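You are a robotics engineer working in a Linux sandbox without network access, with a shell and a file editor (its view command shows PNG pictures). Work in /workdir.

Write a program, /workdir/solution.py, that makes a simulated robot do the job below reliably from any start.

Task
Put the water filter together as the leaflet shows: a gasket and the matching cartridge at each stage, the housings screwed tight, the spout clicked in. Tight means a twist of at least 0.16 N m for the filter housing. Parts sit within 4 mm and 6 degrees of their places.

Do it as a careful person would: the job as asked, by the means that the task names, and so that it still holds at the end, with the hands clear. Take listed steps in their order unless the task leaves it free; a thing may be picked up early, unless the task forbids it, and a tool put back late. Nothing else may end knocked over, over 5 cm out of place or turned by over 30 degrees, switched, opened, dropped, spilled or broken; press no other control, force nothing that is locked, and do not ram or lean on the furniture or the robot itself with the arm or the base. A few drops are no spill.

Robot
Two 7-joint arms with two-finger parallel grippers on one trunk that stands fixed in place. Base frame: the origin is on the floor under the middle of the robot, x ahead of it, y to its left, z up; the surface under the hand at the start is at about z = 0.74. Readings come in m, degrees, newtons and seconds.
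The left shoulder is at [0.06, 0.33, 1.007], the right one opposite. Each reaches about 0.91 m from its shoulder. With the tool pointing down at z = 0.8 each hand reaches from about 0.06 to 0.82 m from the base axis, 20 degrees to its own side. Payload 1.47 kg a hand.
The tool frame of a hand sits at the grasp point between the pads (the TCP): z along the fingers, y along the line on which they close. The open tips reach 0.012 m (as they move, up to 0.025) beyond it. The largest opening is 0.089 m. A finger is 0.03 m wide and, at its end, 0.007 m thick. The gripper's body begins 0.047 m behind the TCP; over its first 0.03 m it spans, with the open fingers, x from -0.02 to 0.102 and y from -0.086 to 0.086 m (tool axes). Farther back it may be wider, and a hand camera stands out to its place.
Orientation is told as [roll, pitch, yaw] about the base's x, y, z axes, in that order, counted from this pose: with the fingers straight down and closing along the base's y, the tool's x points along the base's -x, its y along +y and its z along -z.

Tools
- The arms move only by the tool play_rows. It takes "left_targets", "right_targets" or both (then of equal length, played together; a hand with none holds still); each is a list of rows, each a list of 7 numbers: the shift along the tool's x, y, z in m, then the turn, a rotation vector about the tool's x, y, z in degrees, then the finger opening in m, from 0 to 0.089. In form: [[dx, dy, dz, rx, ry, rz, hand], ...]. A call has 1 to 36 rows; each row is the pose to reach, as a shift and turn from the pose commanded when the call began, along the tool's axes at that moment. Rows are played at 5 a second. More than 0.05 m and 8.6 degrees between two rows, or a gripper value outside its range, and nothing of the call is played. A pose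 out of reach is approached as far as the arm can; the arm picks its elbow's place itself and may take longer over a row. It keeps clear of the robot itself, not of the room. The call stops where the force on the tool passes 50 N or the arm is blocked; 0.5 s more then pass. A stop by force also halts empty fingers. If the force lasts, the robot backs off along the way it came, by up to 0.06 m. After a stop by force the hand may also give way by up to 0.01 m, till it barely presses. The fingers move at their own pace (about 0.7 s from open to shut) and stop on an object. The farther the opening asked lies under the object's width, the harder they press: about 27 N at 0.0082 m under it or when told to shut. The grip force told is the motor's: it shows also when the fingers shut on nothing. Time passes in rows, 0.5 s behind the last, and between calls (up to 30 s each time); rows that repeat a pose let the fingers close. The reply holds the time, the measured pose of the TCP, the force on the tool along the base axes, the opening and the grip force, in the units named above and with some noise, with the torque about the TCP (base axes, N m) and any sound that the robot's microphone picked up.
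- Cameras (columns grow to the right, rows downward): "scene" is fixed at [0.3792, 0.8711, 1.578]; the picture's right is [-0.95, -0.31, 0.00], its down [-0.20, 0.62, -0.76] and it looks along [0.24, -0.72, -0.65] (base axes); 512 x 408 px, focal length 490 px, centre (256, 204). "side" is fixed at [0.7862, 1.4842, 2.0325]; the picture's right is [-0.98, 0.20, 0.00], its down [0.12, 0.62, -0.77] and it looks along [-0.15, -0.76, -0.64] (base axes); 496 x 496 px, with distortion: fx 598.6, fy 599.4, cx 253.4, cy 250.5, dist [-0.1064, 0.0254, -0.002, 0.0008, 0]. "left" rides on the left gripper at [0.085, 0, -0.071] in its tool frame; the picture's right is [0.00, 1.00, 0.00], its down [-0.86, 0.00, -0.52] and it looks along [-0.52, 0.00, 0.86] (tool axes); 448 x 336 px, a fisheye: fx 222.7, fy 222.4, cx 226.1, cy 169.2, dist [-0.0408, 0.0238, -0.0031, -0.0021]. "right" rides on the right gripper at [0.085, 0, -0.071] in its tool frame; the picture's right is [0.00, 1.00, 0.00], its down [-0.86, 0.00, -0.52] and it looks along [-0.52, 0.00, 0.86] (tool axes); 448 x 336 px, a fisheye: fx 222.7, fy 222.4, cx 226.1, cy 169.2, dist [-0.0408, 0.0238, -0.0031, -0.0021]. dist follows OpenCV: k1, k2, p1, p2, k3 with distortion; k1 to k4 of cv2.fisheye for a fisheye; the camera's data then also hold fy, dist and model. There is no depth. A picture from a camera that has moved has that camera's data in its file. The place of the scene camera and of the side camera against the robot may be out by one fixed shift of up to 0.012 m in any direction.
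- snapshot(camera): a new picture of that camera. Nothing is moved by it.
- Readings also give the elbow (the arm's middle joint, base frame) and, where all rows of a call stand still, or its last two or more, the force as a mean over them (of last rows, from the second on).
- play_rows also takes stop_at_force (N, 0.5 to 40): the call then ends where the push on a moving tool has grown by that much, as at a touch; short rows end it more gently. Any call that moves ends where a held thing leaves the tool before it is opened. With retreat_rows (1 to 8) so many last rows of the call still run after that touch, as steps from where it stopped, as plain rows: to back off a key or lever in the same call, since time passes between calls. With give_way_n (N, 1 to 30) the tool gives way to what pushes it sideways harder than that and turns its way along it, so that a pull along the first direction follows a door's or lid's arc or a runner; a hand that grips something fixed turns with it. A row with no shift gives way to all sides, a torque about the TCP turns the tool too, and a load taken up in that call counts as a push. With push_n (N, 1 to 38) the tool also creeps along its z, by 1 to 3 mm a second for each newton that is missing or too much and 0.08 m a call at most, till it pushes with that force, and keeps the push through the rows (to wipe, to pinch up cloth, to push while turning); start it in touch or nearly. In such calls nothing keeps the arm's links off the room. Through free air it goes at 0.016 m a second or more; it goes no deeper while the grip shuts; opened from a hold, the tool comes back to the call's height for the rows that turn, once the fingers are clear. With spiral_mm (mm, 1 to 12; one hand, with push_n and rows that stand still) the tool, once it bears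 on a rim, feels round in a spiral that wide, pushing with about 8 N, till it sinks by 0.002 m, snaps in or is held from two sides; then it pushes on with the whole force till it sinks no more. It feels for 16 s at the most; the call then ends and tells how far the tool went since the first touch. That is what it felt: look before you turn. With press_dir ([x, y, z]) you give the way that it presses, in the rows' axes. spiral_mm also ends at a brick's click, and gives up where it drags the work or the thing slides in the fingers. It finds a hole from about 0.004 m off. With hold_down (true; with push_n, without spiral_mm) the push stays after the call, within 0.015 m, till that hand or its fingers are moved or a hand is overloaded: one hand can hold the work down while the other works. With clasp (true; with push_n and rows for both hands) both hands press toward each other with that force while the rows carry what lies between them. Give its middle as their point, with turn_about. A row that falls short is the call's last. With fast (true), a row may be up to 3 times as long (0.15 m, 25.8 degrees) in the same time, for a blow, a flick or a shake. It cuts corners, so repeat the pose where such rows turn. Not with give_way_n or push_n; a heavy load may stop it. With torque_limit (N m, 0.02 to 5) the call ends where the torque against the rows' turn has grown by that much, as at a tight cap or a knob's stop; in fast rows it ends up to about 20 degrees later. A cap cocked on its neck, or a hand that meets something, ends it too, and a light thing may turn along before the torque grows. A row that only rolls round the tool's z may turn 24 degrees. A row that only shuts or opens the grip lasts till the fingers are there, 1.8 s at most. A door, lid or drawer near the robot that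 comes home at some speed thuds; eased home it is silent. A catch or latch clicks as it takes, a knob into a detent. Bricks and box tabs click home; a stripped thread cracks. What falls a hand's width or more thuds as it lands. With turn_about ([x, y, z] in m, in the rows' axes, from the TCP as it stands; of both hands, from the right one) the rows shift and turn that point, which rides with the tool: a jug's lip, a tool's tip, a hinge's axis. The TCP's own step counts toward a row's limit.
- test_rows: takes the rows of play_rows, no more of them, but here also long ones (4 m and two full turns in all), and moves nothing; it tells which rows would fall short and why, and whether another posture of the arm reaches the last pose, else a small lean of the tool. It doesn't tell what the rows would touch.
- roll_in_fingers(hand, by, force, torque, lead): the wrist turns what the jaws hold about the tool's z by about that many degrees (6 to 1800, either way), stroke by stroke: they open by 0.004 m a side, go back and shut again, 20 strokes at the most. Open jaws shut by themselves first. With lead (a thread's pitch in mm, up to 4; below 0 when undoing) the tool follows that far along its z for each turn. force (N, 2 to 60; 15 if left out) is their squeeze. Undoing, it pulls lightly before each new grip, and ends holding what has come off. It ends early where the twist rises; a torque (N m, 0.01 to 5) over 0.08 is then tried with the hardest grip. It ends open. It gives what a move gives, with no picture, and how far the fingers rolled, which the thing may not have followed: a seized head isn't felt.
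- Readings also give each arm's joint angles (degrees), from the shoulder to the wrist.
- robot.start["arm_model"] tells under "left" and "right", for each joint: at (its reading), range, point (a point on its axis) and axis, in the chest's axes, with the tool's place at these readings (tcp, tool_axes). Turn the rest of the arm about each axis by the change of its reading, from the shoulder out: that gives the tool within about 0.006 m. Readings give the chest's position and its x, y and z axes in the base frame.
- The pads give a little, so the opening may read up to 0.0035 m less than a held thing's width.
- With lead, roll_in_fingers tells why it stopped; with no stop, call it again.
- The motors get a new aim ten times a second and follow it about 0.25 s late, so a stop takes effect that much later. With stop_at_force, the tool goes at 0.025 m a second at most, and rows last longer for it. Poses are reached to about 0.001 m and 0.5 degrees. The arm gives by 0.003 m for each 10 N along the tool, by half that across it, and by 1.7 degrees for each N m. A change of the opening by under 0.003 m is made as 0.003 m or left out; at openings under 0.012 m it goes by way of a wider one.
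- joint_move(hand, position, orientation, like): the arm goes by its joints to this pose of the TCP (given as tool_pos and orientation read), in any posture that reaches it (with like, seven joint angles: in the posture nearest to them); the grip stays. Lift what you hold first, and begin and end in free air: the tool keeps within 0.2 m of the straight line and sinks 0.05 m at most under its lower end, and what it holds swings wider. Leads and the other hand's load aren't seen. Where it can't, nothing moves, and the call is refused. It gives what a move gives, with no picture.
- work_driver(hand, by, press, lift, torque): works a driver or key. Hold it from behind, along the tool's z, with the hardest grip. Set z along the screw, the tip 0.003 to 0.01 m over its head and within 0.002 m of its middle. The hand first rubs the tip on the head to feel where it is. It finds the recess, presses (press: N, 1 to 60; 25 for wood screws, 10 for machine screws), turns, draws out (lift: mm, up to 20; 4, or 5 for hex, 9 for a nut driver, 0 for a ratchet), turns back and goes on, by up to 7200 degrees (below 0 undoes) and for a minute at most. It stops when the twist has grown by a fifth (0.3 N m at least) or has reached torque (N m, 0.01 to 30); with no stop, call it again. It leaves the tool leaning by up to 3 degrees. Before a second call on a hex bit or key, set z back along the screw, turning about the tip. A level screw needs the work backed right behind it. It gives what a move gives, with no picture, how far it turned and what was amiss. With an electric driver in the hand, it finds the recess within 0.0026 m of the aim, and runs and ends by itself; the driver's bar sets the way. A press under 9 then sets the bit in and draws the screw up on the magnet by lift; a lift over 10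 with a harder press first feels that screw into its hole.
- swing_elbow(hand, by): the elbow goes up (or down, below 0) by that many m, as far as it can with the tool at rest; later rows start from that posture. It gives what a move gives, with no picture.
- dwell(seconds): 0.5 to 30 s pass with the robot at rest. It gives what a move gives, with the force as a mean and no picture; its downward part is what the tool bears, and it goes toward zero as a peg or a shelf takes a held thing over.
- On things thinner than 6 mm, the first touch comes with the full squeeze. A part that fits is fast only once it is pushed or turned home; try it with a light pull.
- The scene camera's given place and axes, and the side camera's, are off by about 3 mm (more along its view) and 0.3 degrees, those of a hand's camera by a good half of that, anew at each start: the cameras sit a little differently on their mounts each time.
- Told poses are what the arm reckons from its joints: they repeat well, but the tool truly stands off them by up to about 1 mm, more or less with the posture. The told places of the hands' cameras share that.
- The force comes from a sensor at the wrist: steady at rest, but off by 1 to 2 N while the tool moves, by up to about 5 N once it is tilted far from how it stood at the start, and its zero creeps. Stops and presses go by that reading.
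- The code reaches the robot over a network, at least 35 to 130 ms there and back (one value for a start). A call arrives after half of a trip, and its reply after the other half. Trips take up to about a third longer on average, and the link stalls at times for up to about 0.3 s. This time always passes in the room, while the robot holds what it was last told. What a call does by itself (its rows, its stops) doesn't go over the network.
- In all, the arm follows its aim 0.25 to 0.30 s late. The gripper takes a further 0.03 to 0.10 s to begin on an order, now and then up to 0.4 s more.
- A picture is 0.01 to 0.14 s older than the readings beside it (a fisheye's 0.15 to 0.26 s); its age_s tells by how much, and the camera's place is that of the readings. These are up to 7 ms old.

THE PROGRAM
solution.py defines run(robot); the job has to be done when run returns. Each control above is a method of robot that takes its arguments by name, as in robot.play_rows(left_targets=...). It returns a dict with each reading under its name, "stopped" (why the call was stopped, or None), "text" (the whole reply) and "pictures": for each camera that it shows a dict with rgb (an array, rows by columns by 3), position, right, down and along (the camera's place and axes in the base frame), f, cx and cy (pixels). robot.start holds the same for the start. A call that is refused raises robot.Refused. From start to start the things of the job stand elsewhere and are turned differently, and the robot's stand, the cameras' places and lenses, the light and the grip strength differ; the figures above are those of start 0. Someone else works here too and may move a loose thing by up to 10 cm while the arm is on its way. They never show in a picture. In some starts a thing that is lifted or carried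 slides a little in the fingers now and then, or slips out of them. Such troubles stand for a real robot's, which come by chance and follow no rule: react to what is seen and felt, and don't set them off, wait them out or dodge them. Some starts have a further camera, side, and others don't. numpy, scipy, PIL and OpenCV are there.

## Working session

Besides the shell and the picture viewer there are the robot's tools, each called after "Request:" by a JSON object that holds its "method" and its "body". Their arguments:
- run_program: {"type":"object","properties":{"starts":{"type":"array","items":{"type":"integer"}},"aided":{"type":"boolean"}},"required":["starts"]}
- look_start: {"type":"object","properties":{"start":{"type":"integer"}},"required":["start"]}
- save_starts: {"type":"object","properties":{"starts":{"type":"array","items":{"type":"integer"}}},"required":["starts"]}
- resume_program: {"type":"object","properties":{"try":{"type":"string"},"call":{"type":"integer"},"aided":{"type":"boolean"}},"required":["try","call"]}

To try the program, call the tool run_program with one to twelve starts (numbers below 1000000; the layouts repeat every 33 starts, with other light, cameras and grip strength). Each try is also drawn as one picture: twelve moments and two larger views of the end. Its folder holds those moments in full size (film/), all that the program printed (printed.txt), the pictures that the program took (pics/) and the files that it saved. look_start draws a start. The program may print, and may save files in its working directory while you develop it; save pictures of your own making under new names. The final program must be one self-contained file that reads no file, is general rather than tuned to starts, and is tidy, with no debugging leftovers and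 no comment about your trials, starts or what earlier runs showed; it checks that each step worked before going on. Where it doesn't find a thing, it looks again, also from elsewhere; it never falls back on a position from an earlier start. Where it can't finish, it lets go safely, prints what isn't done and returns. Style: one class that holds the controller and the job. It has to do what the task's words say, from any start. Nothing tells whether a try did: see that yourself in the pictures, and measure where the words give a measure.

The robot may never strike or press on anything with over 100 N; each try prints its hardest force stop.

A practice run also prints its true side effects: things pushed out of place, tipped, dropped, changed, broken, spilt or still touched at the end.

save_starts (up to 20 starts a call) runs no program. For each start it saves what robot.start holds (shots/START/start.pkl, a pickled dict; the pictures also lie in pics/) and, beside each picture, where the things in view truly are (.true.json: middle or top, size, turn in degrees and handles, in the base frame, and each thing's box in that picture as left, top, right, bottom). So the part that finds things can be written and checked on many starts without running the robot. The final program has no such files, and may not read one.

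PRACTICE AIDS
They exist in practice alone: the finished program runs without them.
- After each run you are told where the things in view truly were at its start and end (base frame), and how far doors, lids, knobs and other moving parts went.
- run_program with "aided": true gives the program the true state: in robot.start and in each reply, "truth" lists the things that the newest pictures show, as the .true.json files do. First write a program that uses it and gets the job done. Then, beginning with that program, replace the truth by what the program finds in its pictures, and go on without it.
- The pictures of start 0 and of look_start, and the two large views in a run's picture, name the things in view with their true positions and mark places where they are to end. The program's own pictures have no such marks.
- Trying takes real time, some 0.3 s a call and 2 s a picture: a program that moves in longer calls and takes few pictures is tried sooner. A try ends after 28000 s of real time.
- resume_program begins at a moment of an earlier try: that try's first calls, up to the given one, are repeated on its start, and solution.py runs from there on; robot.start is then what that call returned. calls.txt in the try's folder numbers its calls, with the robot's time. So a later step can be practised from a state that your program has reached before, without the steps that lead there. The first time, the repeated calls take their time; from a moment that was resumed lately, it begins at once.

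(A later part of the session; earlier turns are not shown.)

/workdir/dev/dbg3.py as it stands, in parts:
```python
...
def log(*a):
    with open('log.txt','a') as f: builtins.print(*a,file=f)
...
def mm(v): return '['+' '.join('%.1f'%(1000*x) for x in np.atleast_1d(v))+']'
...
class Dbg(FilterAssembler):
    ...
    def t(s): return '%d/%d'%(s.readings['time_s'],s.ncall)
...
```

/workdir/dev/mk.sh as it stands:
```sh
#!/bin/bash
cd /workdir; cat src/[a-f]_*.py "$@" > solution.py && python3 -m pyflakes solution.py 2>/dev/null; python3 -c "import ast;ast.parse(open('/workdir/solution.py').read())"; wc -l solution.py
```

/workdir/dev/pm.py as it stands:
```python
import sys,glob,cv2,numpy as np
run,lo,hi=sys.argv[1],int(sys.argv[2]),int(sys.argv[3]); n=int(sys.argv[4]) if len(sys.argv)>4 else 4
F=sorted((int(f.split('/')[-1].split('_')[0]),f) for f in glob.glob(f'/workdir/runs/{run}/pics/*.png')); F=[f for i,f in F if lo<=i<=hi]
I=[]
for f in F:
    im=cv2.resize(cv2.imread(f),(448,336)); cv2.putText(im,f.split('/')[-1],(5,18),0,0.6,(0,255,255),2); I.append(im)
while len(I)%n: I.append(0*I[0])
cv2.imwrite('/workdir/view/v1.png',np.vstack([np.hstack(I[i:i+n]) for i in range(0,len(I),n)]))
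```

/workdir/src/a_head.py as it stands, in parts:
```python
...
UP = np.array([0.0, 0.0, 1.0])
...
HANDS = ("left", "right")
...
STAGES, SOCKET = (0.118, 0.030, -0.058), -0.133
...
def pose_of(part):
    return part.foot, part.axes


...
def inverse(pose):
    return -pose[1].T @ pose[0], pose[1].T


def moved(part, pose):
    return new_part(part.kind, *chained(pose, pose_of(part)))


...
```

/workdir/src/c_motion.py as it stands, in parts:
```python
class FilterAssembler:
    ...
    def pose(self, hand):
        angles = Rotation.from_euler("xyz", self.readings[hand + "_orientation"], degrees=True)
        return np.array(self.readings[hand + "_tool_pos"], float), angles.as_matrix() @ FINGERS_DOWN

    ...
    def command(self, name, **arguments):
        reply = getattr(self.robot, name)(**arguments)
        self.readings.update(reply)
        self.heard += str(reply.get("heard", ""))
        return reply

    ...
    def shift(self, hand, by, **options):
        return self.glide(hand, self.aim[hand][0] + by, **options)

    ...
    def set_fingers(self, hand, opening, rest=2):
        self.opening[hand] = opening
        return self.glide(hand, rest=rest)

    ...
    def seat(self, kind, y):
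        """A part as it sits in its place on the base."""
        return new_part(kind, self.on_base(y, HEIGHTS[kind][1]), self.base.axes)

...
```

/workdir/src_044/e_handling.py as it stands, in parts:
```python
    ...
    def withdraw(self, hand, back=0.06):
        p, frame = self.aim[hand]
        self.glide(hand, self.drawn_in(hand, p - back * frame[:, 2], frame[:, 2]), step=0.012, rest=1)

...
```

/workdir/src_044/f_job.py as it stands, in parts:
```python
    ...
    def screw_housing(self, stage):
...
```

```bash
cd /workdir && grep -H "STRAIGHTEN\|leant\|thud" runs/045_start*/log.txt | cut -c1-200; sed -n 328,350p runs/045_start304/calls.txt | cut -c1-260; ls runs/045_start304/film; python3 dev/pm.py 045_start304 318 362 3; ls runs/045_start304/pics | sed -n 55,70p
```

```text
runs/045_start228/log.txt:   396/291 STRAIGHTEN right J[-138, 47, 139, 132, -28, 87, -119] J[-2, -33, -10, 134, -6, 78, -144]
runs/045_start228/log.txt:   456/330 STRAIGHTEN left J[106, 32, -142, 127, 19, 79, -73] J[-24, -24, 0, 128, 0, 75, -53]
runs/045_start228/log.txt:   595/373 STRAIGHTEN right J[18, 17, 32, 147, -140, 66, -18] J[-2, -33, -10, 134, -6, 78, -143]
runs/045_start228/log.txt:   778/452 STRAIGHTEN right J[96, -32, -106, 125, -69, 28, 49] J[-16, -32, 0, 134, 0, 77, 0]
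runs/045_start228/log.txt:   825/479 STRAIGHTEN right J[17, 5, 15, 140, 155, 26, 14] J[-28, -33, 9, 134, 5, 78, 144]
runs/045_start300/log.txt:   304/220 STRAIGHTEN left J[153, -12, -123, 141, 162, 26, -1] J[-38, -24, 10, 128, 4, 76, 145]
runs/045_start300/log.txt:   840/504 STRAIGHTEN right J[-14, 31, 61, 149, -147, 77, -31] J[-2, -33, -10, 134, -6, 78, -144]
runs/045_start301/log.txt:   709/407 STRAIGHTEN right J[105, 83, -39, 132, 61, -61, 42] J[-16, -32, 0, 134, 0, 77, 0]
runs/045_start302/log.txt:   654/360 STRAIGHTEN right J[1, 11, -12, 125, -145, 1, 150] J[-16, -32, 0, 134, 0, 77, 8]
runs/045_start303/log.txt:   483/300 STRAIGHTEN left J[-117, -54, 107, 72, 50, 86, -57] J[-24, -24, 0, 128, 0, 75, -31]
runs/045_start304/log.txt:   594/337 play_rows ['heard: thud']
runs/045_start304/log.txt:   657/373 STRAIGHTEN right J[168, -37, -110, 82, -42, 81, -106] J[-14, -32, -1, 134, 0, 78, -128]
runs/045_start304/log.txt:   725/420 STRAIGHTEN left J[106, -52, -81, 108, -56, 79, -143] J[-11, -24, -11, 128, -4, 76, -145]
runs/045_start304/log.txt:   789/466 play_rows ['heard: thud']
runs/045_start304/log.txt:   840/499 STRAIGHTEN left J[105, -49, -82, 108, -54, 77, -145] J[-11, -25, -11, 128, -4, 75, -145]
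runs/045_start304/log.txt:   869/516 STRAIGHTEN right J[-78, 22, 83, 111, -26, 59, -164] J[-2, -33, -10, 134, -6, 78, -143]
runs/045_start304/log.txt:   980/593 STRAIGHTEN right J[120, -54, -85, 90, -60, 88, -132] J[-2, -33, -10, 134, -6, 78, -143]
runs/045_start304/log.txt:   1017/618 STRAIGHTEN left J[105, -52, -81, 108, -56, 78, -144] J[-11, -25, -10, 128, -4, 76, -145]
runs/045_start304/log.txt:   1098/673 STRAIGHTEN left J[105, -48, -83, 108, -53, 76, -145] J[-11, -25, -10, 128, -4, 76, -145]
runs/045_start304/log.txt:   1127/690 STRAIGHTEN right J[-79, 30, 88, 110, -35, 63, -158] J[-2, -33, -10, 134, -6, 78, -143]
runs/045_start304/log.txt:   1238/767 STRAIGHTEN right J[119, -53, -85, 90, -59, 88, -132] J[-2, -33, -10, 134, -6, 78, -144]
runs/045_start304/log.txt:   1274/792 STRAIGHTEN left J[105, -52, -81, 108, -56, 78, -144] J[-11, -24, -10, 128, -4, 76, -145]
runs/045_start304/log.txt:   1353/847 STRAIGHTEN left J[105, -48, -83, 108, -53, 76, -145] J[-11, -24, -10, 128, -4, 76, -145]
runs/045_start304/log.txt:   1383/864 STRAIGHTEN right J[-78, 30, 87, 110, -35, 64, -158] J[-2, -33, -11, 134, -6, 78, -143]
runs/045_start304/log.txt:   1492/941 STRAIGHTEN right J[119, -54, -85, 90, -59, 88, -132] J[-2, -33, -10, 134, -6, 78, -143]
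runs/045_start304/log.txt:   1530/966 STRAIGHTEN left J[105, -52, -81, 108, -56, 79, -144] J[-11, -25, -11, 128, -4, 76, -145]
runs/045_start306/log.txt:   798/450 STRAIGHTEN right J[70, 68, -14, 126, 49, -90, 18] J[-16, -32, 0, 134, 0, 78, -1]
runs/045_start307/log.txt:   748/453 joint_move ['the right forearm leant on something, up to 20 N']
runs/045_start307/log.txt:   748/453 STRAIGHTEN right J[150, -53, -126, 47, -40, 92, -1] J[125, -44, -108, 61, -31, 94, -4]
runs/045_start307/log.txt:   750/455 play_rows ['the right forearm leant on something, up to 60 N']
runs/045_start307/log.txt:   755/457 STRAIGHTEN right J[120, -42, -106, 67, -31, 90, -3] J[-16, -32, 0, 134, 0, 78, -25]
runs/045_start309/log.txt:   5/4 STRAIGHTEN right J[-61, 35, 85, 94, -35, 83, -153] J[-2, -33, -10, 134, -6, 78, -143]
runs/045_start309/log.txt:   407/292 STRAIGHTEN right J[-124, 56, 134, 131, -36, 94, -111] J[-2, -33, -10, 134, -6, 78, -143]
runs/045_start310/log.txt:   658/411 STRAIGHTEN right J[101, 79, -37, 133, 59, -65, 40] J[-16, -32, 0, 134, 0, 77, 1]
runs/045_start310/log.txt:   840/486 STRAIGHTEN right J[-20, 96, 55, 138, -28, -94, -73] J[-16, -32, 0, 134, 0, 78, 0]
328 557.7 s play_rows
329 558.9 s play_rows
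330 560.4 s play_rows
331 561.7 s play_rows
332 566.6 s play_rows
333 569.7 s play_rows
334 587.0 s play_rows
335 591.0 s play_rows
336 591.2 s test_rows
337 594.1 s play_rows
338 596.3 s play_rows
339 596.5 s test_rows
340 598.9 s play_rows
341 599.1 s test_rows
342 601.6 s play_rows
343 603.6 s play_rows
344 605.3 s play_rows
345 605.4 s snapshot
346 608.9 s test_rows
347 609.9 s play_rows
348 611.0 s play_rows
349 611.1 s snapshot
350 615.5 s play_rows
00_0s.png
01_49s.png
02_93s.png
03_151s.png
04_213s.png
05_331s.png
06_515s.png
07_765s.png
08_895s.png
09_1105s.png
10_1294s.png
11_1570s.png
1000_right.json
1000_right.png
1005_right.json
1005_right.png
1008_right.json
1008_right.png
1011_right.json
1011_right.png
1014_right.json
1014_right.png
1017_right.json
1017_right.png
1020_right.json
1020_right.png
1026_left.json
1026_left.png
```

View /workdir/runs/045_start304/film.png

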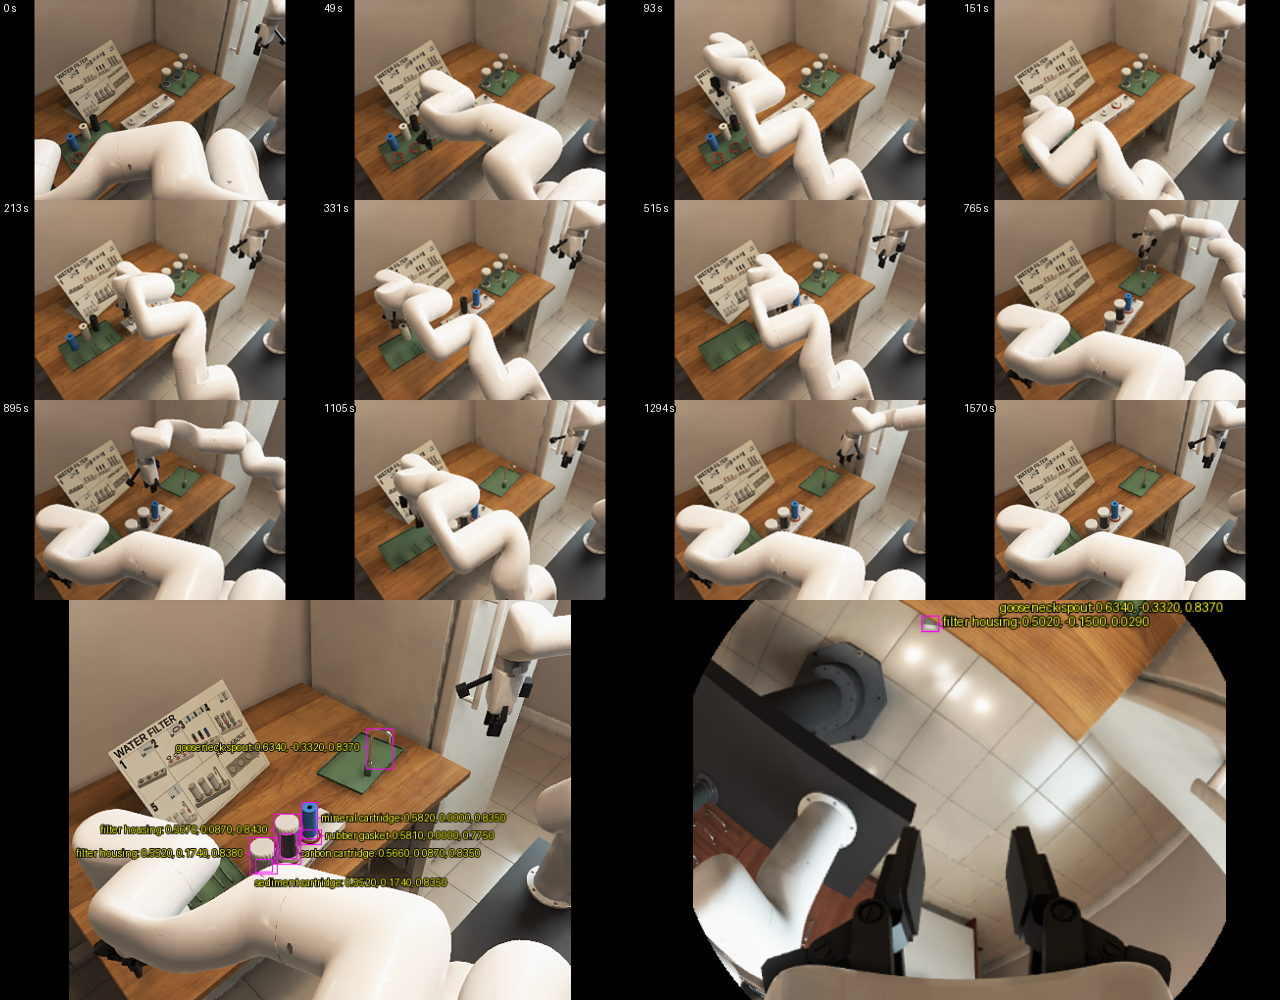

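```bash
cd /workdir && ls runs/045_start304/pics | sort -n | grep png | awk -F_ '$1>320 && $1<400' | tr '\n' ' '; python3 dev/pm.py 045_start304 325 385 3; ls runs/045_start304
```

```text
327_right.png 333_left.png 347_right.png 350_right.png 364_right.png 370_right.png 389_right.png 393_right.png calls.txt
film
film.png
log.txt
pics
printed.txt
solution.py
states.pkl
views.pkl
```

View /workdir/view/v1.png

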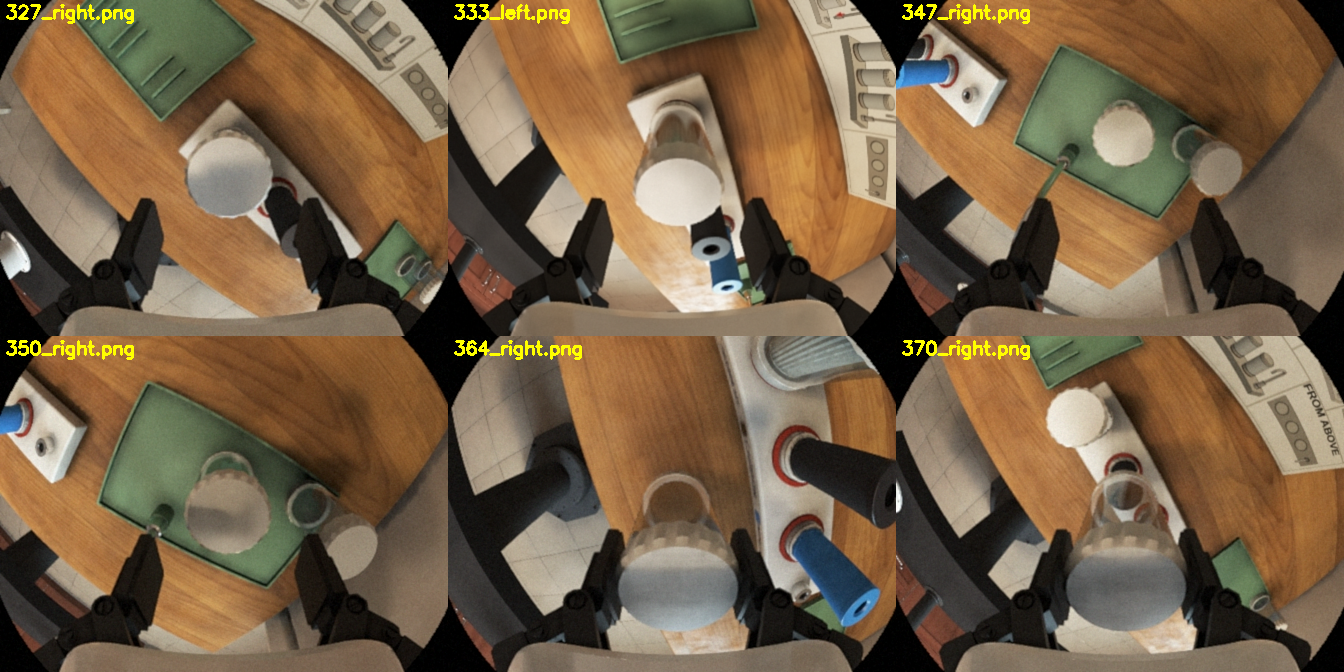

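```bash
cd /workdir && python3 dev/pm.py 045_start304 385 425 3; grep -h "lower to \[775.5\]" runs/0[2-4]*_start*/log.txt | awk '{print $8}' | tr -d ']' | sort -n | uniq -c | awk '{printf "%s:%s ",$2,$1}'; echo; grep -H "FEEL" runs/0[2-4]*_start*/log.txt | head -30
```

```text
782.7:1 782.8:2 782.9:1 783.0:7 783.1:19 783.2:22 783.3:23 783.4:17 783.5:10 783.6:3 783.7:3 783.8:2 783.9:1 784.0:2 784.1:2 784.3:1 784.4:1 785.3:1 785.4:1 785.5:1 787.3:1 901.8:1 904.0:1 904.2:4 904.4:1 
runs/022_start2/log.txt:   249/178 FEEL [644.2 32.5 788.1]
runs/022_start2/log.txt:   344/239 FEEL [644.9 206.4 786.9]
runs/022_start30/log.txt:   246/175 FEEL [646.4 -71.0 786.0]
runs/022_start30/log.txt:   885/490 FEEL [640.3 -140.1 791.5]
runs/022_start30/log.txt:   917/505 FEEL [642.7 -140.1 790.8]
runs/022_start30/log.txt:   950/520 FEEL [639.5 -142.7 789.4]
runs/022_start30/log.txt:   982/535 FEEL [640.9 -147.2 788.5]
runs/022_start30/log.txt:   1014/550 FEEL [641.9 -147.0 787.7]
runs/025_start102/log.txt:   369/273 FEEL
runs/025_start131/log.txt:   293/208 FEEL
runs/025_start131/log.txt:   445/330 FEEL
runs/025_start131/log.txt:   465/345 FEEL
runs/031_start155/log.txt:   356/245 FEEL
runs/031_start160/log.txt:   387/258 FEEL
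runs/043_start12/log.txt:   141/87 FEEL
runs/043_start12/log.txt:   248/152 FEEL
runs/043_start17/log.txt:   142/88 FEEL
runs/043_start6/log.txt:   239/161 FEEL
runs/043_start6/log.txt:   431/294 FEEL
runs/044_start12/log.txt:   231/149 FEEL
runs/045_start304/log.txt:   587/334 FEEL
runs/045_start310/log.txt:   321/223 FEEL
```

View /workdir/view/v1.png

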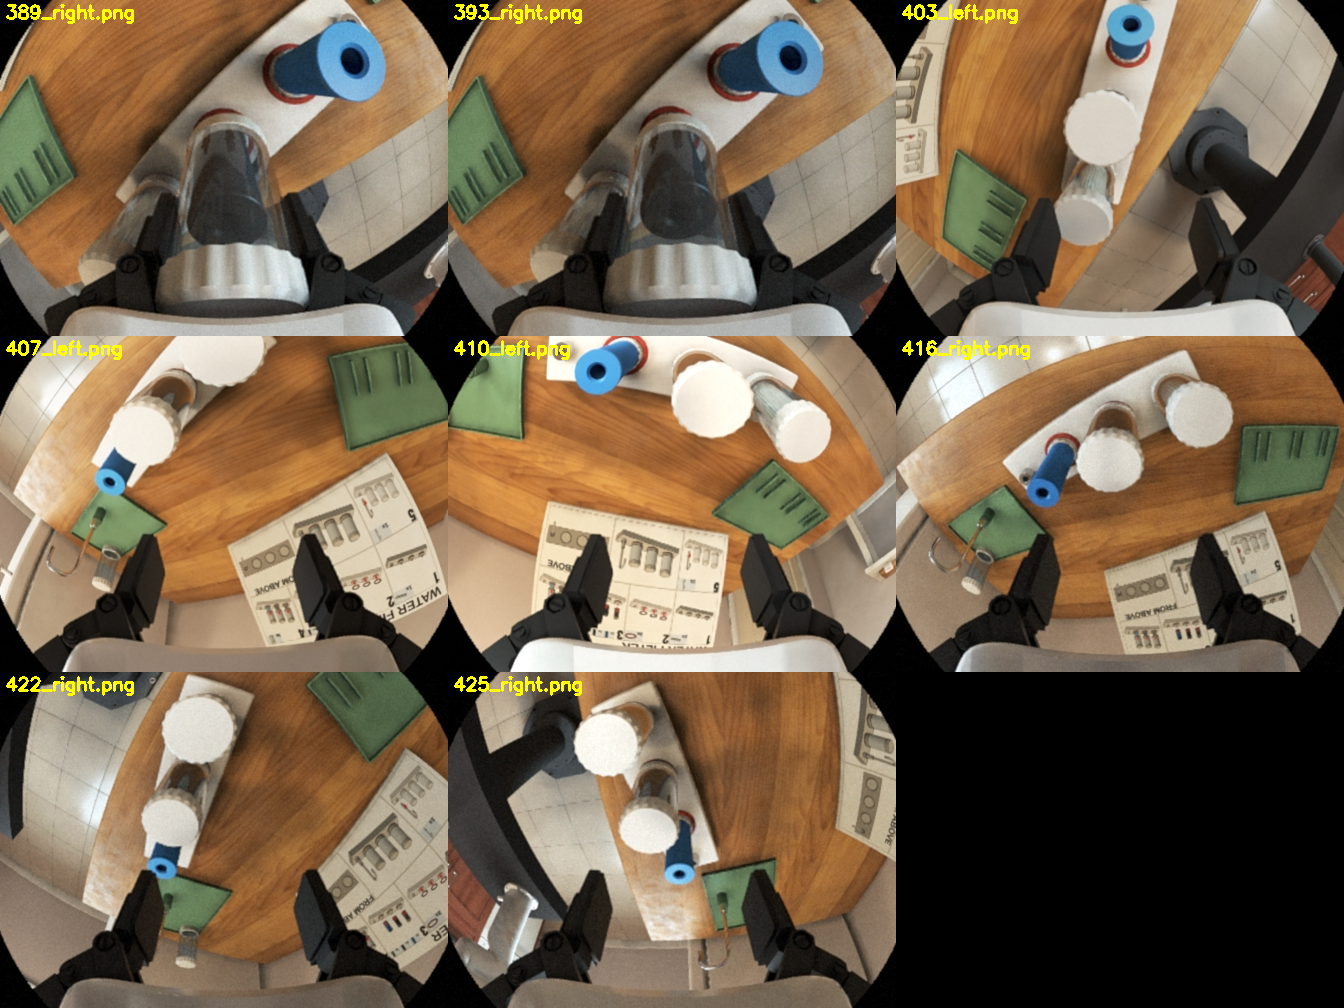

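```bash
cd /workdir && ls dev; grep -l "states.pkl" dev/*.py; grep -H "leant" runs/0*_start*/log.txt | cut -c1-170 | head -20; cat dev/x7.py | head -50; sed -n 444,460p runs/045_start307/calls.txt
```

```text
_resume.py
al.py
all.pkl
cam.py
colstat.py
common.py
dbg.py
dbg2.py
dbg3.py
ds.py
e1.py
ed.py
exp1.py
exp10.py
exp11.py
exp12.py
exp2.py
exp3.py
exp4.py
exp5.py
exp6.py
exp7.py
exp8.py
exp9.py
final.py
fk.py
g1.py
g2.py
lg.sh
lib0.py
lint.py
m2.py
m3.py
m4.py
m5.py
m6.py
m6.sh
mk.sh
mk2.sh
mkds.py
mock.py
mont.py
pm.py
probe.py
pv.py
q1.py
q10.py
q11.py
q12.py
q13.py
q14.py
q15.py
q16.py
q17.py
q18.pkl
q18.py
q19.py
q2.py
q20.py
q21.py
q22.py
q22_042.pkl
q22_043.pkl
q22_044.pkl
q23.py
q24.py
q25.py
q3.py
q4.py
q5.py
q6.py
q7.py
q8.py
q9.pkl
q9.py
rs.py
s1.py
s2.py
s3.py
s4.py
survey.py
sv.pkl
sv.py
t1.py
t2.py
t3.py
t4.py
t5.py
t6.py
t7.py
t8.py
up.py
vw.py
x1.py
x2.py
x3.py
x4.py
x5.py
x6.py
x7.py
z1.py
dev/dbg3.py
dev/rs.py
runs/032_start164/log.txt:the right wrist leant on something, up to 26 N
runs/045_start307/log.txt:   748/453 joint_move ['the right forearm leant on something, up to 20 N']
runs/045_start307/log.txt:   750/455 play_rows ['the right forearm leant on something, up to 60 N']

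class X(Dbg):
    n=0; per={}
    def hover(s,hand,berth,*a):
        if not s.n: s.rng=np.random.default_rng(int(s.robot.start['pictures']['left']['rgb'].sum()))
        if berth.kind=='housing' and s.per.get(berth.y,0)<1+(berth.y==STAGES[0]):
            rng=s.rng; c=rng.choice(list('CCCL')); s.n+=1; s.per[berth.y]=s.per.get(berth.y,0)+1
            p={'C':s.on_base(berth.y,0.906,-rng.uniform(0.008,0.05)),'L':s.on_base(berth.y,rng.uniform(0.77,0.80),-0.12)}[c]
            for _,frame in s.placements(hand,s.load[hand],berth,32)[:4]:
                if s.travel(hand,*s.upright_at(hand,p,frame)): break
            else: log('   CANNOT',c); return False
            before=[t['centre'] for t in s.robot.snapshot(camera='scene').get('truth',[]) if 'cartr' in t['name'] or abs(t['centre'][1]-s.table_middle)>0.2 or t['centre'][2]<0.7 or abs(t['centre'][2]-0.842)<0.005]; s.ncall+=2
            at=s.held(hand).foot; s.last_seen=at; s.load[hand]=None; s.set_fingers(hand,0.066); s.command('dwell',seconds=4.0)
            T=s.robot.snapshot(camera='scene').get('truth',[])
            log('   DROP',c,mm(at),'->',[(t['name'][:3],[int(1000*v) for v in t['centre']],t['tilt']) for t in T if ('housing' in t['name'] or 'cartr' in t['name']) and not any(np.linalg.norm(np.subtract(t['centre'],o))<0.004 for o in before)])
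            raise RuntimeError('dropped')
        return super().hover(hand,berth,*a)
    def search(s,kind,near):
        try: super().search(kind,near)
        finally:
            if s.missing(kind): log('   LOST'); COUNT[kind]-=s.missing(kind)
    def fit_housing(s,i):
        if COUNT['housing']>i: super().fit_housing(i); log('   FITTED',i)
    def steps(s): S=super().steps(); return S[:1]+S[4:7]+S[7:13:2]
def print(*a): log('!!',*a)
def run(robot):
    s=X(robot); go(s,s.assemble)
444 666.3 s play_rows
445 736.0 s roll_in_fingers
446 737.9 s play_rows
447 738.8 s test_rows
448 742.0 s play_rows
449 742.0 s test_rows
450 744.8 s play_rows
451 744.8 s snapshot
452 746.3 s play_rows
453 748.0 s joint_move
454 748.1 s test_rows
455 750.1 s play_rows
456 752.2 s play_rows
457 755.6 s joint_move
458 755.7 s test_rows
459 758.4 s play_rows
460 758.5 s snapshot
```

```bash
cd /workdir && grep -H -B8 -A6 "lower to \[775.5\] got \[[0-9. -]* 78[5-9]\.\|lower to \[775.5\] got \[[0-9. -]* 90" runs/0[2-4]*_start*/log.txt | cut -c1-190 | grep -v "^--" | grep -i "lower to \[775\|trouble\|FEEL\|housing [ON]" | head -50
```

```text
runs/026_start120/log.txt:   567/358 lower to [775.5] got [644.6 19.0 785.4] F [0.3, 2.3, -1.9] gap 0.0575 27.4 lean 10 twist 195
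runs/026_start120/log.txt-     v66 housing OK 1 ev 0.75 0.71 0.46 sc 0.94 [643.5 18.2 843.1] err [-0.5 0.2 -0.9] tilt 0.8/0
runs/026_start23/log.txt:   660/408 lower to [775.5] got [644.6 17.6 785.3] F [-1.7, -0.5, -0.6] gap 0.0576 22.8 lean 10 twist 194
runs/026_start23/log.txt-     v72 housing OK 1 ev 0.75 0.75 0.49 sc 0.99 [643.9 16.7 844.7] err [-1.1 -2.3 0.7] tilt 1.1/0
runs/044_start6/log.txt:   669/449 lower to [775.5] got [647.3 105.3 901.8] F [-3.6, -1.3, 0.6] gap 0.0572 28.2 lean 0 twist 141
runs/044_start6/log.txt-!! Trouble: the housing doesn't go down to its seat.
runs/044_start6/log.txt:   692/465 lower to [775.5] got [645.0 105.8 904.0] F [0.0, 0.0, 0.2] gap 0.0572 28.3 lean 2 twist 186
runs/044_start6/log.txt-!! Trouble: the housing doesn't go down to its seat.
runs/044_start6/log.txt:   715/481 lower to [775.5] got [643.8 104.6 904.2] F [0.0, 0.0, 0.1] gap 0.0572 27.6 lean 2 twist 230
runs/044_start6/log.txt-!! Trouble: the housing doesn't go down to its seat.
runs/044_start6/log.txt:   737/496 lower to [775.5] got [644.4 103.0 904.2] F [0.1, -0.2, 0.2] gap 0.0572 28.2 lean 1 twist 275
runs/044_start6/log.txt-!! Trouble: the housing doesn't go down to its seat.
runs/044_start6/log.txt:   758/511 lower to [775.5] got [644.9 104.5 904.4] F [0.3, 0.4, 0.5] gap 0.0572 28.0 lean 1 twist 320
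runs/044_start6/log.txt-!! Trouble: the housing doesn't go down to its seat.
runs/044_start6/log.txt:   780/526 lower to [775.5] got [645.7 103.7 904.2] F [-0.1, 0.2, 0.4] gap 0.0572 27.9 lean 1 twist 350
runs/044_start6/log.txt-!! Trouble: the housing doesn't go down to its seat.
runs/044_start6/log.txt:   807/542 lower to [775.5] got [645.8 103.5 904.2] F [-0.2, -0.2, 0.4] gap 0.0572 27.5 lean 2 twist 111
runs/044_start6/log.txt-!! Trouble: the housing doesn't go down to its seat.
runs/045_start304/log.txt:   569/333 lower to [775.5] got [643.8 18.7 787.3] F [3.0, 1.6, -2.4] gap 0.0576 25.3 lean 10 twist 210
runs/045_start304/log.txt-   587/334 FEEL
runs/045_start304/log.txt-!! Trouble: the housing doesn't go down to its seat.
runs/045_start304/log.txt-!! Trouble: the right arm was stopped: stopped in row 12 (right hand): the force on the tool passed its limit at 59 N (the readings are from after the stop); the co
runs/045_start306/log.txt:   840/481 lower to [775.5] got [643.1 -20.7 785.5] F [0.0, -1.1, -0.4] gap 0.0576 22.5 lean 9 twist 197
runs/045_start306/log.txt-     v81 housing OK 1 ev 0.75 0.75 0.31 sc 0.91 [643.4 -20.0 844.0] tilt 0.7
```

```bash
cd /workdir && cat dev/rs.py; cut -c1-200 dev/_resume.py; cat dev/fk.py; grep -n -B12 -A6 "wrist leant" runs/032_start164/log.txt | cut -c1-200
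```

```text
"""rs.py RUN CALL [extra.py]: builds solution.py that resumes with the saved state of that run at that call."""
import sys,pickle,base64,subprocess
run,call=sys.argv[1],int(sys.argv[2])
S=pickle.load(open(f'/workdir/runs/{run}/states.pkl','rb'))
extra=open(sys.argv[3]).read() if len(sys.argv)>3 else 'X=Dbg\n'
open('/workdir/dev/_resume.py','w').write(f'''
import base64
STATE={base64.b64encode(S[call])!r}
{extra}
def run(robot):
    s=X(robot); vars(s).update(pickle.loads(base64.b64decode(STATE)))
    for k,v in vars(X(robot)).items(): vars(s).setdefault(k,v)
    S=s.steps(); names=[x[1].__name__+str(tuple(x[2:])) for x in S]
    S=S[names.index(s.tag):][:getattr(s,'NSTEPS',99)]; s.steps=lambda:S
    go(s,getattr(s,'experiment',s.assemble))
''')
subprocess.run(['dev/mk.sh','dev/dbg3.py','dev/_resume.py'],cwd='/workdir')

import base64
STATE=b'gASVGA0AAAAAAAB9lCiMA2FpbZR9lCiMBGxlZnSUjBZudW1weS5fY29yZS5tdWx0aWFycmF5lIwMX3JlY29uc3RydWN0lJOUjAVudW1weZSMB25kYXJyYXmUk5RLAIWUQwFilIeUUpQoSwFLA4WUaAeMBWR0eXBllJOUjAJmOJSJiIeUUpQoSwOMATyUTk5O
class X(Dbg):
    def z(s,tag):
        h='right'; T=[t for t in s.truth if 'gasket' in t['name']]
        log(tag,'tcp',mm(s.pose(h)[0]),'gap',s.gap(h),s.squeeze(h),'F',s.readings[h+'_wrist_force'],'tips',mm(s.pose(h)[0][2]-tip_reach(s.gap(h))),[(mm(t['centre']),t['tilt']) for t in T if t['centre'
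    def experiment(s):
        h='right'; s.aim={k:s.pose(k) for k in HANDS}; s.loose=[t for t in s.loose if t.kind!='gasket']
        fr=tool_frame(bearing(-s.pose(h)[1][:,0])); ring=np.array([0.503,-0.118,0.740]); wall=ring+0.022*fr[:,1]
        s.opening[h]=0.022; s.glide(h,at_height(wall,0.8),fr,rest=3); s.settle(h,at_height(wall,0.775),fr)
        s.shift(h,-0.02*UP,step=0.002,stop_at_force=3); s.look(h); s.z('touch ring')
        s.set_fingers(h,0.0,rest=4); s.look(h); s.z('shut')
        s.load[h]=moved(new_part('gasket',ring),inverse(s.pose(h)))
        s.shift(h,0.03*UP,step=0.01,rest=2); s.look(h); s.z('lift')
        s.inspect_load(h); log(mm(s.load[h].foot))
        y=STAGES[2]
        log(s.hover(h,s.berth('gasket',y))); s.z('hover'); s.inspect_load(h); log(mm(s.load[h].foot))
        s.settle(h,*s.upright_at(h,s.on_base(y,0.81)))
        s.lower(h,0.78); s.look(h); s.z('down')
        s.load[h]=None; s.set_fingers(h,0.018); s.look(h); s.z('open'); s.withdraw(h); s.look(h); s.z('away')

def run(robot):
    s=X(robot); vars(s).update(pickle.loads(base64.b64decode(STATE)))
    for k,v in vars(X(robot)).items(): vars(s).setdefault(k,v)
    S=s.steps(); names=[x[1].__name__+str(tuple(x[2:])) for x in S]
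    S=S[names.index(s.tag):][:getattr(s,'NSTEPS',99)]; s.steps=lambda:S
    go(s,getattr(s,'experiment',s.assemble))
import pickle,numpy as np
from scipy.spatial.transform import Rotation as R
np.set_printoptions(precision=3,suppress=True)
s=pickle.load(open('/workdir/shots/32/start.pkl','rb'))
def fk(h,J):
    m=s['arm_model'][h]; P=np.array(m['point'])+[0,0,1.007]; A=np.array(m['axis']); t=np.array(m['tcp'])+[0,0,1.007]; T=np.array(m['tool_axes']).T
    for i in range(7):
        r=R.from_rotvec(A[i]*(J[i]-m['at'][i]),degrees=True).as_matrix(); c=P[i].copy()
        P[i+1:]=(P[i+1:]-c)@r.T+c; A[i+1:]=A[i+1:]@r.T; t=r@(t-c)+c; T=r@T
    return P,A,t,T
if __name__=='__main__':
    P,A,t,T=fk('right',[-13.2, 27.5, -16.9, 87.2, 39.5, 70.6, 76.2]); print(P,A,t,T,sep='\n')
    import sys; sys.path.insert(0,'/workdir'); import solution as S
    f=T[:,2]; _,inw=S.FilterAssembler.wrist('right',t,f); print(inw,t-0.247*f+0.076*inw,np.cross(inw,f))
11-left_finger_force: 0.1
12-left_joint angles: [-18.9, -24.5, -5.0, 128.5, -2.1, 76.0, -32.5]
13-left_elbow: [-0.011, 0.3109, 1.2949]
14-right_tool_pos: [0.6472, -0.5023, 0.9539]
15-right_orientation: [-0.1, -29.2, 60.6]
16-right_wrist_force: [0.5, 0.2, -0.4]
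17-right_ft_torque: [-0.02, 0.03, 0.05]
18-right_finger_gap: 0.0755
19-right_finger_force: 0.1
20-right_joint angles: [-13.2, 27.5, -16.9, 87.2, 39.5, 70.6, 76.2]
21-right_elbow: [0.2318, -0.386, 1.2441]
22-right joints allow a turn about the tool's z of: [100.0, -260.0]
23:the right wrist leant on something, up to 26 N
24-chest position: [0.0001, 0.0002, 1.0069]
25-chest axes: [[1.0, 0.0, 0.0], [0.0, 1.0, -0.0001], [0.0, 0.0001, 1.0]]
26-stops so far: 1
27-stopped in row 20 (right hand): the arm was blocked; the commanded pose is now the measured one
28-713/413 real 5
```

```bash
cd /workdir && cat > dev/x8.py <<'EOF'
class X(Dbg):
    def z(s,tag):
        h='right'; T=s.robot.snapshot(camera='scene').get('truth',[])
        log(tag,'tcp',mm(s.pose(h)[0]),'F',s.readings[h+'_wrist_force'],'T',s.readings[h+'_ft_torque'],[(t['name'][7:10],mm(t['centre']),t['tilt']) for t in T if ('housing' in t['name'] or 'base' in t['name']) and t['centre'][1]>-0.2])
    def experiment(s):
        h='right'; s.aim={k:s.pose(k) for k in HANDS}; s.opening[h]=0.04
        s.command('dwell',seconds=1); s.z('start')
        z0=s.pose(h)[0][2]
        for f in (3,4,6,8):
            r=s.shift(h,0.02*UP,step=0.004,rest=1,stop_at_force=f); log(r['stopped']); s.z('lift %d'%f)
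            s.command('dwell',seconds=1); s.z('  rest')
            s.shift(h,(z0-0.001-s.pose(h)[0][2])*UP,step=0.004,rest=1,stop_at_force=8)
        s.z('back')
        s.set_fingers(h,0.075,rest=3); s.withdraw(h); s.z('free')
        s.fitted.append(moved(s.seat('housing',STAGES[1]),inverse(pose_of(s.base)))); s.loose=[t for t in s.loose if not(t.kind=='housing' and t.foot[1]>-0.4)]
        s.screw_housing(1); s.z('screwed')
EOF
python3 dev/rs.py 045_start304 300 dev/x8.py
```

```text
1701 solution.py
```

Request:
{"method": "resume_program", "body": {"try": "045_start304", "call": 334, "aided": true}}

```text
start 304: the program ran to its end; ended at 699 s after 40 calls; force stops 0; side effects: none; picture: runs/046_start304/film.png
truly, at the start (base frame, m): rubber gasket middle [0.665, 0.413, 0.755], turned -94.0 degrees; sediment cartridge middle [0.743, 0.319, 0.791], turned -94.0 degrees; rubber gasket middle [0.659, 0.325, 0.755], turned -94.0 degrees; carbon cartridge middle [0.76, 0.254, 0.791], turned 135.0 degrees; rubber gasket middle [0.653, 0.238, 0.755], turned -94.0 degrees; mineral cartridge middle [0.73, 0.395, 0.791], turned -126.0 degrees; filter housing middle [0.754, -0.256, 0.804], turned -67.0 degrees; filter housing middle [0.75, -0.355, 0.804], turned -79.0 degrees; filter housing middle [0.789, -0.451, 0.804], turned 117.0 degrees; gooseneck spout middle [0.634, -0.332, 0.837], turned -79.0 degrees
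truly, at the end (base frame, m): rubber gasket middle [0.644, 0.106, 0.775], turned -135.0 degrees; sediment cartridge middle [0.643, 0.106, 0.835], turned -120.0 degrees; rubber gasket middle [0.643, 0.018, 0.775], turned -90.0 degrees; carbon cartridge middle [0.643, 0.017, 0.835], turned 109.0 degrees; rubber gasket middle [0.642, -0.07, 0.775], turned -105.0 degrees; mineral cartridge middle [0.642, -0.07, 0.835], turned -166.0 degrees; filter housing middle [0.644, 0.106, 0.838], turned -41.0 degrees; filter housing middle [0.643, 0.018, 0.838], turned -55.0 degrees; filter housing middle [0.789, -0.451, 0.804], turned 117.0 degrees; gooseneck spout middle [0.634, -0.332, 0.837], turned -79.0 degrees; filter base middle [0.643, -0.012, 0.772], turned -90.0 degrees; leaflet middle [0.962, 0.087, 0.873], turned -76.0 degrees; parts tray middle [0.701, 0.323, 0.746], turned -94.0 degrees; parts tray middle [0.721, -0.36, 0.759], turned -79.0 degrees
```

```bash
cd /workdir && cut -c1-260 runs/046_start304/log.txt
```

```text
start tcp [644.1 18.6 896.4] F [-0.6, -3.3, 10.1] T [-0.05, -0.07, 0.03] [('hou', '[644.0 106.0 838.0]', 0), ('hou', '[644.0 18.0 844.0]', 0), ('bas', '[644.0 -12.0 772.0]', 0)]
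stopped in row 4 (right hand): the force on the tool changed by as much as was asked; the commanded pose now lies on the row's line, as far along as the tool got
lift 3 tcp [644.0 18.6 896.4] F [0.9, 0.0, 0.2] T [0.06, 0.02, 0.04] [('hou', '[644.0 106.0 838.0]', 0), ('hou', '[644.0 18.0 844.0]', 0), ('bas', '[644.0 -12.0 772.0]', 0)]
  rest tcp [644.0 18.6 896.4] F [0.4, -0.3, 0.2] T [0.06, 0.02, 0.02] [('hou', '[644.0 106.0 838.0]', 0), ('hou', '[644.0 18.0 844.0]', 0), ('bas', '[644.0 -12.0 772.0]', 0)]
stopped in row 3 (right hand): the force on the tool changed by as much as was asked; the commanded pose now lies on the row's line, as far along as the tool got
lift 4 tcp [644.0 18.6 896.4] F [0.8, 0.1, 0.5] T [0.02, 0.02, 0.04] [('hou', '[644.0 106.0 838.0]', 0), ('hou', '[644.0 18.0 844.0]', 0), ('bas', '[644.0 -12.0 772.0]', 0)]
  rest tcp [644.0 18.6 896.4] F [0.6, -0.2, 0.3] T [0.07, 0.04, 0.03] [('hou', '[644.0 106.0 838.0]', 0), ('hou', '[644.0 18.0 844.0]', 0), ('bas', '[644.0 -12.0 772.0]', 0)]
stopped in row 3 (right hand): the force on the tool changed by as much as was asked; the commanded pose now lies on the row's line, as far along as the tool got
lift 6 tcp [644.0 18.6 896.4] F [0.1, -0.5, -0.3] T [0.08, 0.03, 0.01] [('hou', '[644.0 106.0 838.0]', 0), ('hou', '[644.0 18.0 844.0]', 0), ('bas', '[644.0 -12.0 772.0]', 0)]
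  rest tcp [644.0 18.6 896.4] F [0.4, -0.3, 0.1] T [0.05, 0.0, 0.04] [('hou', '[644.0 106.0 838.0]', 0), ('hou', '[644.0 18.0 844.0]', 0), ('bas', '[644.0 -12.0 772.0]', 0)]
stopped in row 4 (right hand): the force on the tool changed by as much as was asked; the commanded pose now lies on the row's line, as far along as the tool got
lift 8 tcp [643.7 18.6 896.4] F [-0.7, -0.4, -0.2] T [0.02, 0.01, 0.04] [('hou', '[643.0 106.0 838.0]', 0), ('hou', '[643.0 18.0 844.0]', 0), ('bas', '[643.0 -12.0 772.0]', 0)]
  rest tcp [643.7 18.6 896.4] F [-1.1, -0.2, 0.0] T [0.02, 0.01, 0.04] [('hou', '[643.0 106.0 838.0]', 0), ('hou', '[643.0 18.0 844.0]', 0), ('bas', '[643.0 -12.0 772.0]', 0)]
back tcp [643.7 18.6 896.4] F [-1.2, -0.1, 0.1] T [0.02, -0.01, 0.03] [('hou', '[643.0 106.0 838.0]', 0), ('hou', '[643.0 18.0 844.0]', 0), ('bas', '[643.0 -12.0 772.0]', 0)]
free tcp [637.5 8.8 954.9] F [0.1, -0.2, -0.3] T [0.04, 0.02, 0.02] [('hou', '[643.0 106.0 838.0]', 0), ('hou', '[643.0 18.0 844.0]', 0), ('bas', '[643.0 -12.0 772.0]', 0)]
     v0 base OK 1 ev 0.48 0.89 0.53 sc 1.16 [642.6 -12.3 740.0] err [-0.4 -0.3 0.0] tilt 0.0/0 yaw -0.1/0.0
   627/326 grip left housing lean 0 twist 270 gap 0.0576 26.4 miss [0.5 -0.1 0.4] Fz 0.5
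   696/327 roll_in_fingers STOP the twist at the wrist rose to the torque asked for
   696/327 rolled 1068.0 8 [643.1 18.0 887.5]
screwed tcp [359.2 -420.3 1038.5] F [-0.3, -0.2, 0.1] T [0.03, -0.02, 0.01] [('hou', '[644.0 106.0 838.0]', 0), ('hou', '[643.0 18.0 838.0]', 0), ('bas', '[643.0 -12.0 772.0]', 0)]
698/328 real 106
```

```bash
cd /workdir && cat > dev/x8.py <<'EOF'
class X(Dbg):
    def z(s,tag):
        h='right'; T=s.robot.snapshot(camera='scene').get('truth',[])
        log(tag,'tcp',mm(s.pose(h)[0]),'F',s.readings[h+'_wrist_force'],'T',s.readings[h+'_ft_torque'],[(t['name'][7:10],mm(t['centre']),t['tilt']) for t in T if ('housing' in t['name'] or 'base' in t['name']) and t['centre'][1]>-0.2])
    def experiment(s):
        h='right'; s.aim={k:s.pose(k) for k in HANDS}; s.opening[h]=0.04
        s.shift(h,0.0003*UP,rest=4); s.z('start')
        z0=s.pose(h)[0][2]
        for f in (3,4,5,7):
            r=s.shift(h,0.03*UP,step=0.01,stop_at_force=f); log(r['stopped']); s.z('lift %d'%f)
            s.command('dwell',seconds=1); s.z('  rest')
            s.shift(h,(z0-s.pose(h)[0][2])*UP,step=0.004,rest=3); s.z('  back')
EOF
python3 dev/rs.py 045_start304 300 dev/x8.py; grep -n "DROP\|FITTED\|Trouble\|housing [ON][KO] 2" runs/044_start6/log.txt | cut -c1-200 | head -30
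```

```text
1697 solution.py
60:!! Trouble: the sediment slipped out of the fingers.
100:   DROP C [606.5 106.3 905.4] -> [('fil', [558, 91, 787], 110)]
101:!! Trouble: dropped.
103:     v49 housing NO 2 ev 0.86 0.22 0.02 sc 0.23 [645.3 107.3 845.1] err [87.3 16.3 58.1] tilt 2.3/110
113:   DROP C [636.7 105.0 905.7] -> [('sed', [639, 105, 837], 9), ('fil', [558, 91, 787], 110), ('fil', [605, 99, 912], 33)]
114:!! Trouble: dropped.
115:     v58 housing NO 2 ev 0.79 0.22 0.04 sc 0.24 [644.6 106.3 842.1] err [38.6 7.3 -69.9] tilt 1.7/33
177:!! Trouble: the base is not where it was.
199:!! Trouble: the housing doesn't go down to its seat.
208:!! Trouble: the housing doesn't go down to its seat.
217:!! Trouble: the housing doesn't go down to its seat.
226:!! Trouble: the housing doesn't go down to its seat.
235:!! Trouble: the housing doesn't go down to its seat.
244:!! Trouble: the housing doesn't go down to its seat.
253:!! Trouble: the housing doesn't go down to its seat.
```

Request:
{"method": "resume_program", "body": {"try": "045_start304", "call": 334, "aided": true}}

```text
start 304: the program ran to its end; ended at 607 s after 26 calls; force stops 0; side effects: purifier jar1 is still touched; picture: runs/047_start304/film.png
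truly, at the start (base frame, m): rubber gasket middle [0.665, 0.413, 0.755], turned -94.0 degrees; sediment cartridge middle [0.743, 0.319, 0.791], turned -94.0 degrees; rubber gasket middle [0.659, 0.325, 0.755], turned -94.0 degrees; carbon cartridge middle [0.76, 0.254, 0.791], turned 135.0 degrees; rubber gasket middle [0.653, 0.238, 0.755], turned -94.0 degrees; mineral cartridge middle [0.73, 0.395, 0.791], turned -126.0 degrees; filter housing middle [0.754, -0.256, 0.804], turned -67.0 degrees; filter housing middle [0.75, -0.355, 0.804], turned -79.0 degrees; filter housing middle [0.789, -0.451, 0.804], turned 117.0 degrees; gooseneck spout middle [0.634, -0.332, 0.837], turned -79.0 degrees
truly, at the end (base frame, m): rubber gasket middle [0.643, 0.106, 0.775], turned -135.0 degrees; sediment cartridge middle [0.642, 0.105, 0.835], turned -119.0 degrees; rubber gasket middle [0.642, 0.018, 0.775], turned -90.0 degrees; carbon cartridge middle [0.643, 0.017, 0.835], turned 110.0 degrees; rubber gasket middle [0.643, -0.071, 0.775], turned -105.0 degrees; mineral cartridge middle [0.643, -0.07, 0.835], turned -166.0 degrees; filter housing middle [0.642, 0.106, 0.838], turned -41.0 degrees; filter housing middle [0.643, 0.018, 0.844], turned -66.0 degrees; filter housing middle [0.789, -0.451, 0.804], turned 117.0 degrees; gooseneck spout middle [0.634, -0.332, 0.837], turned -79.0 degrees; filter base middle [0.643, -0.012, 0.772], turned -90.0 degrees; leaflet middle [0.962, 0.087, 0.873], turned -76.0 degrees; parts tray middle [0.701, 0.323, 0.746], turned -94.0 degrees; parts tray middle [0.721, -0.36, 0.759], turned -79.0 degrees
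```

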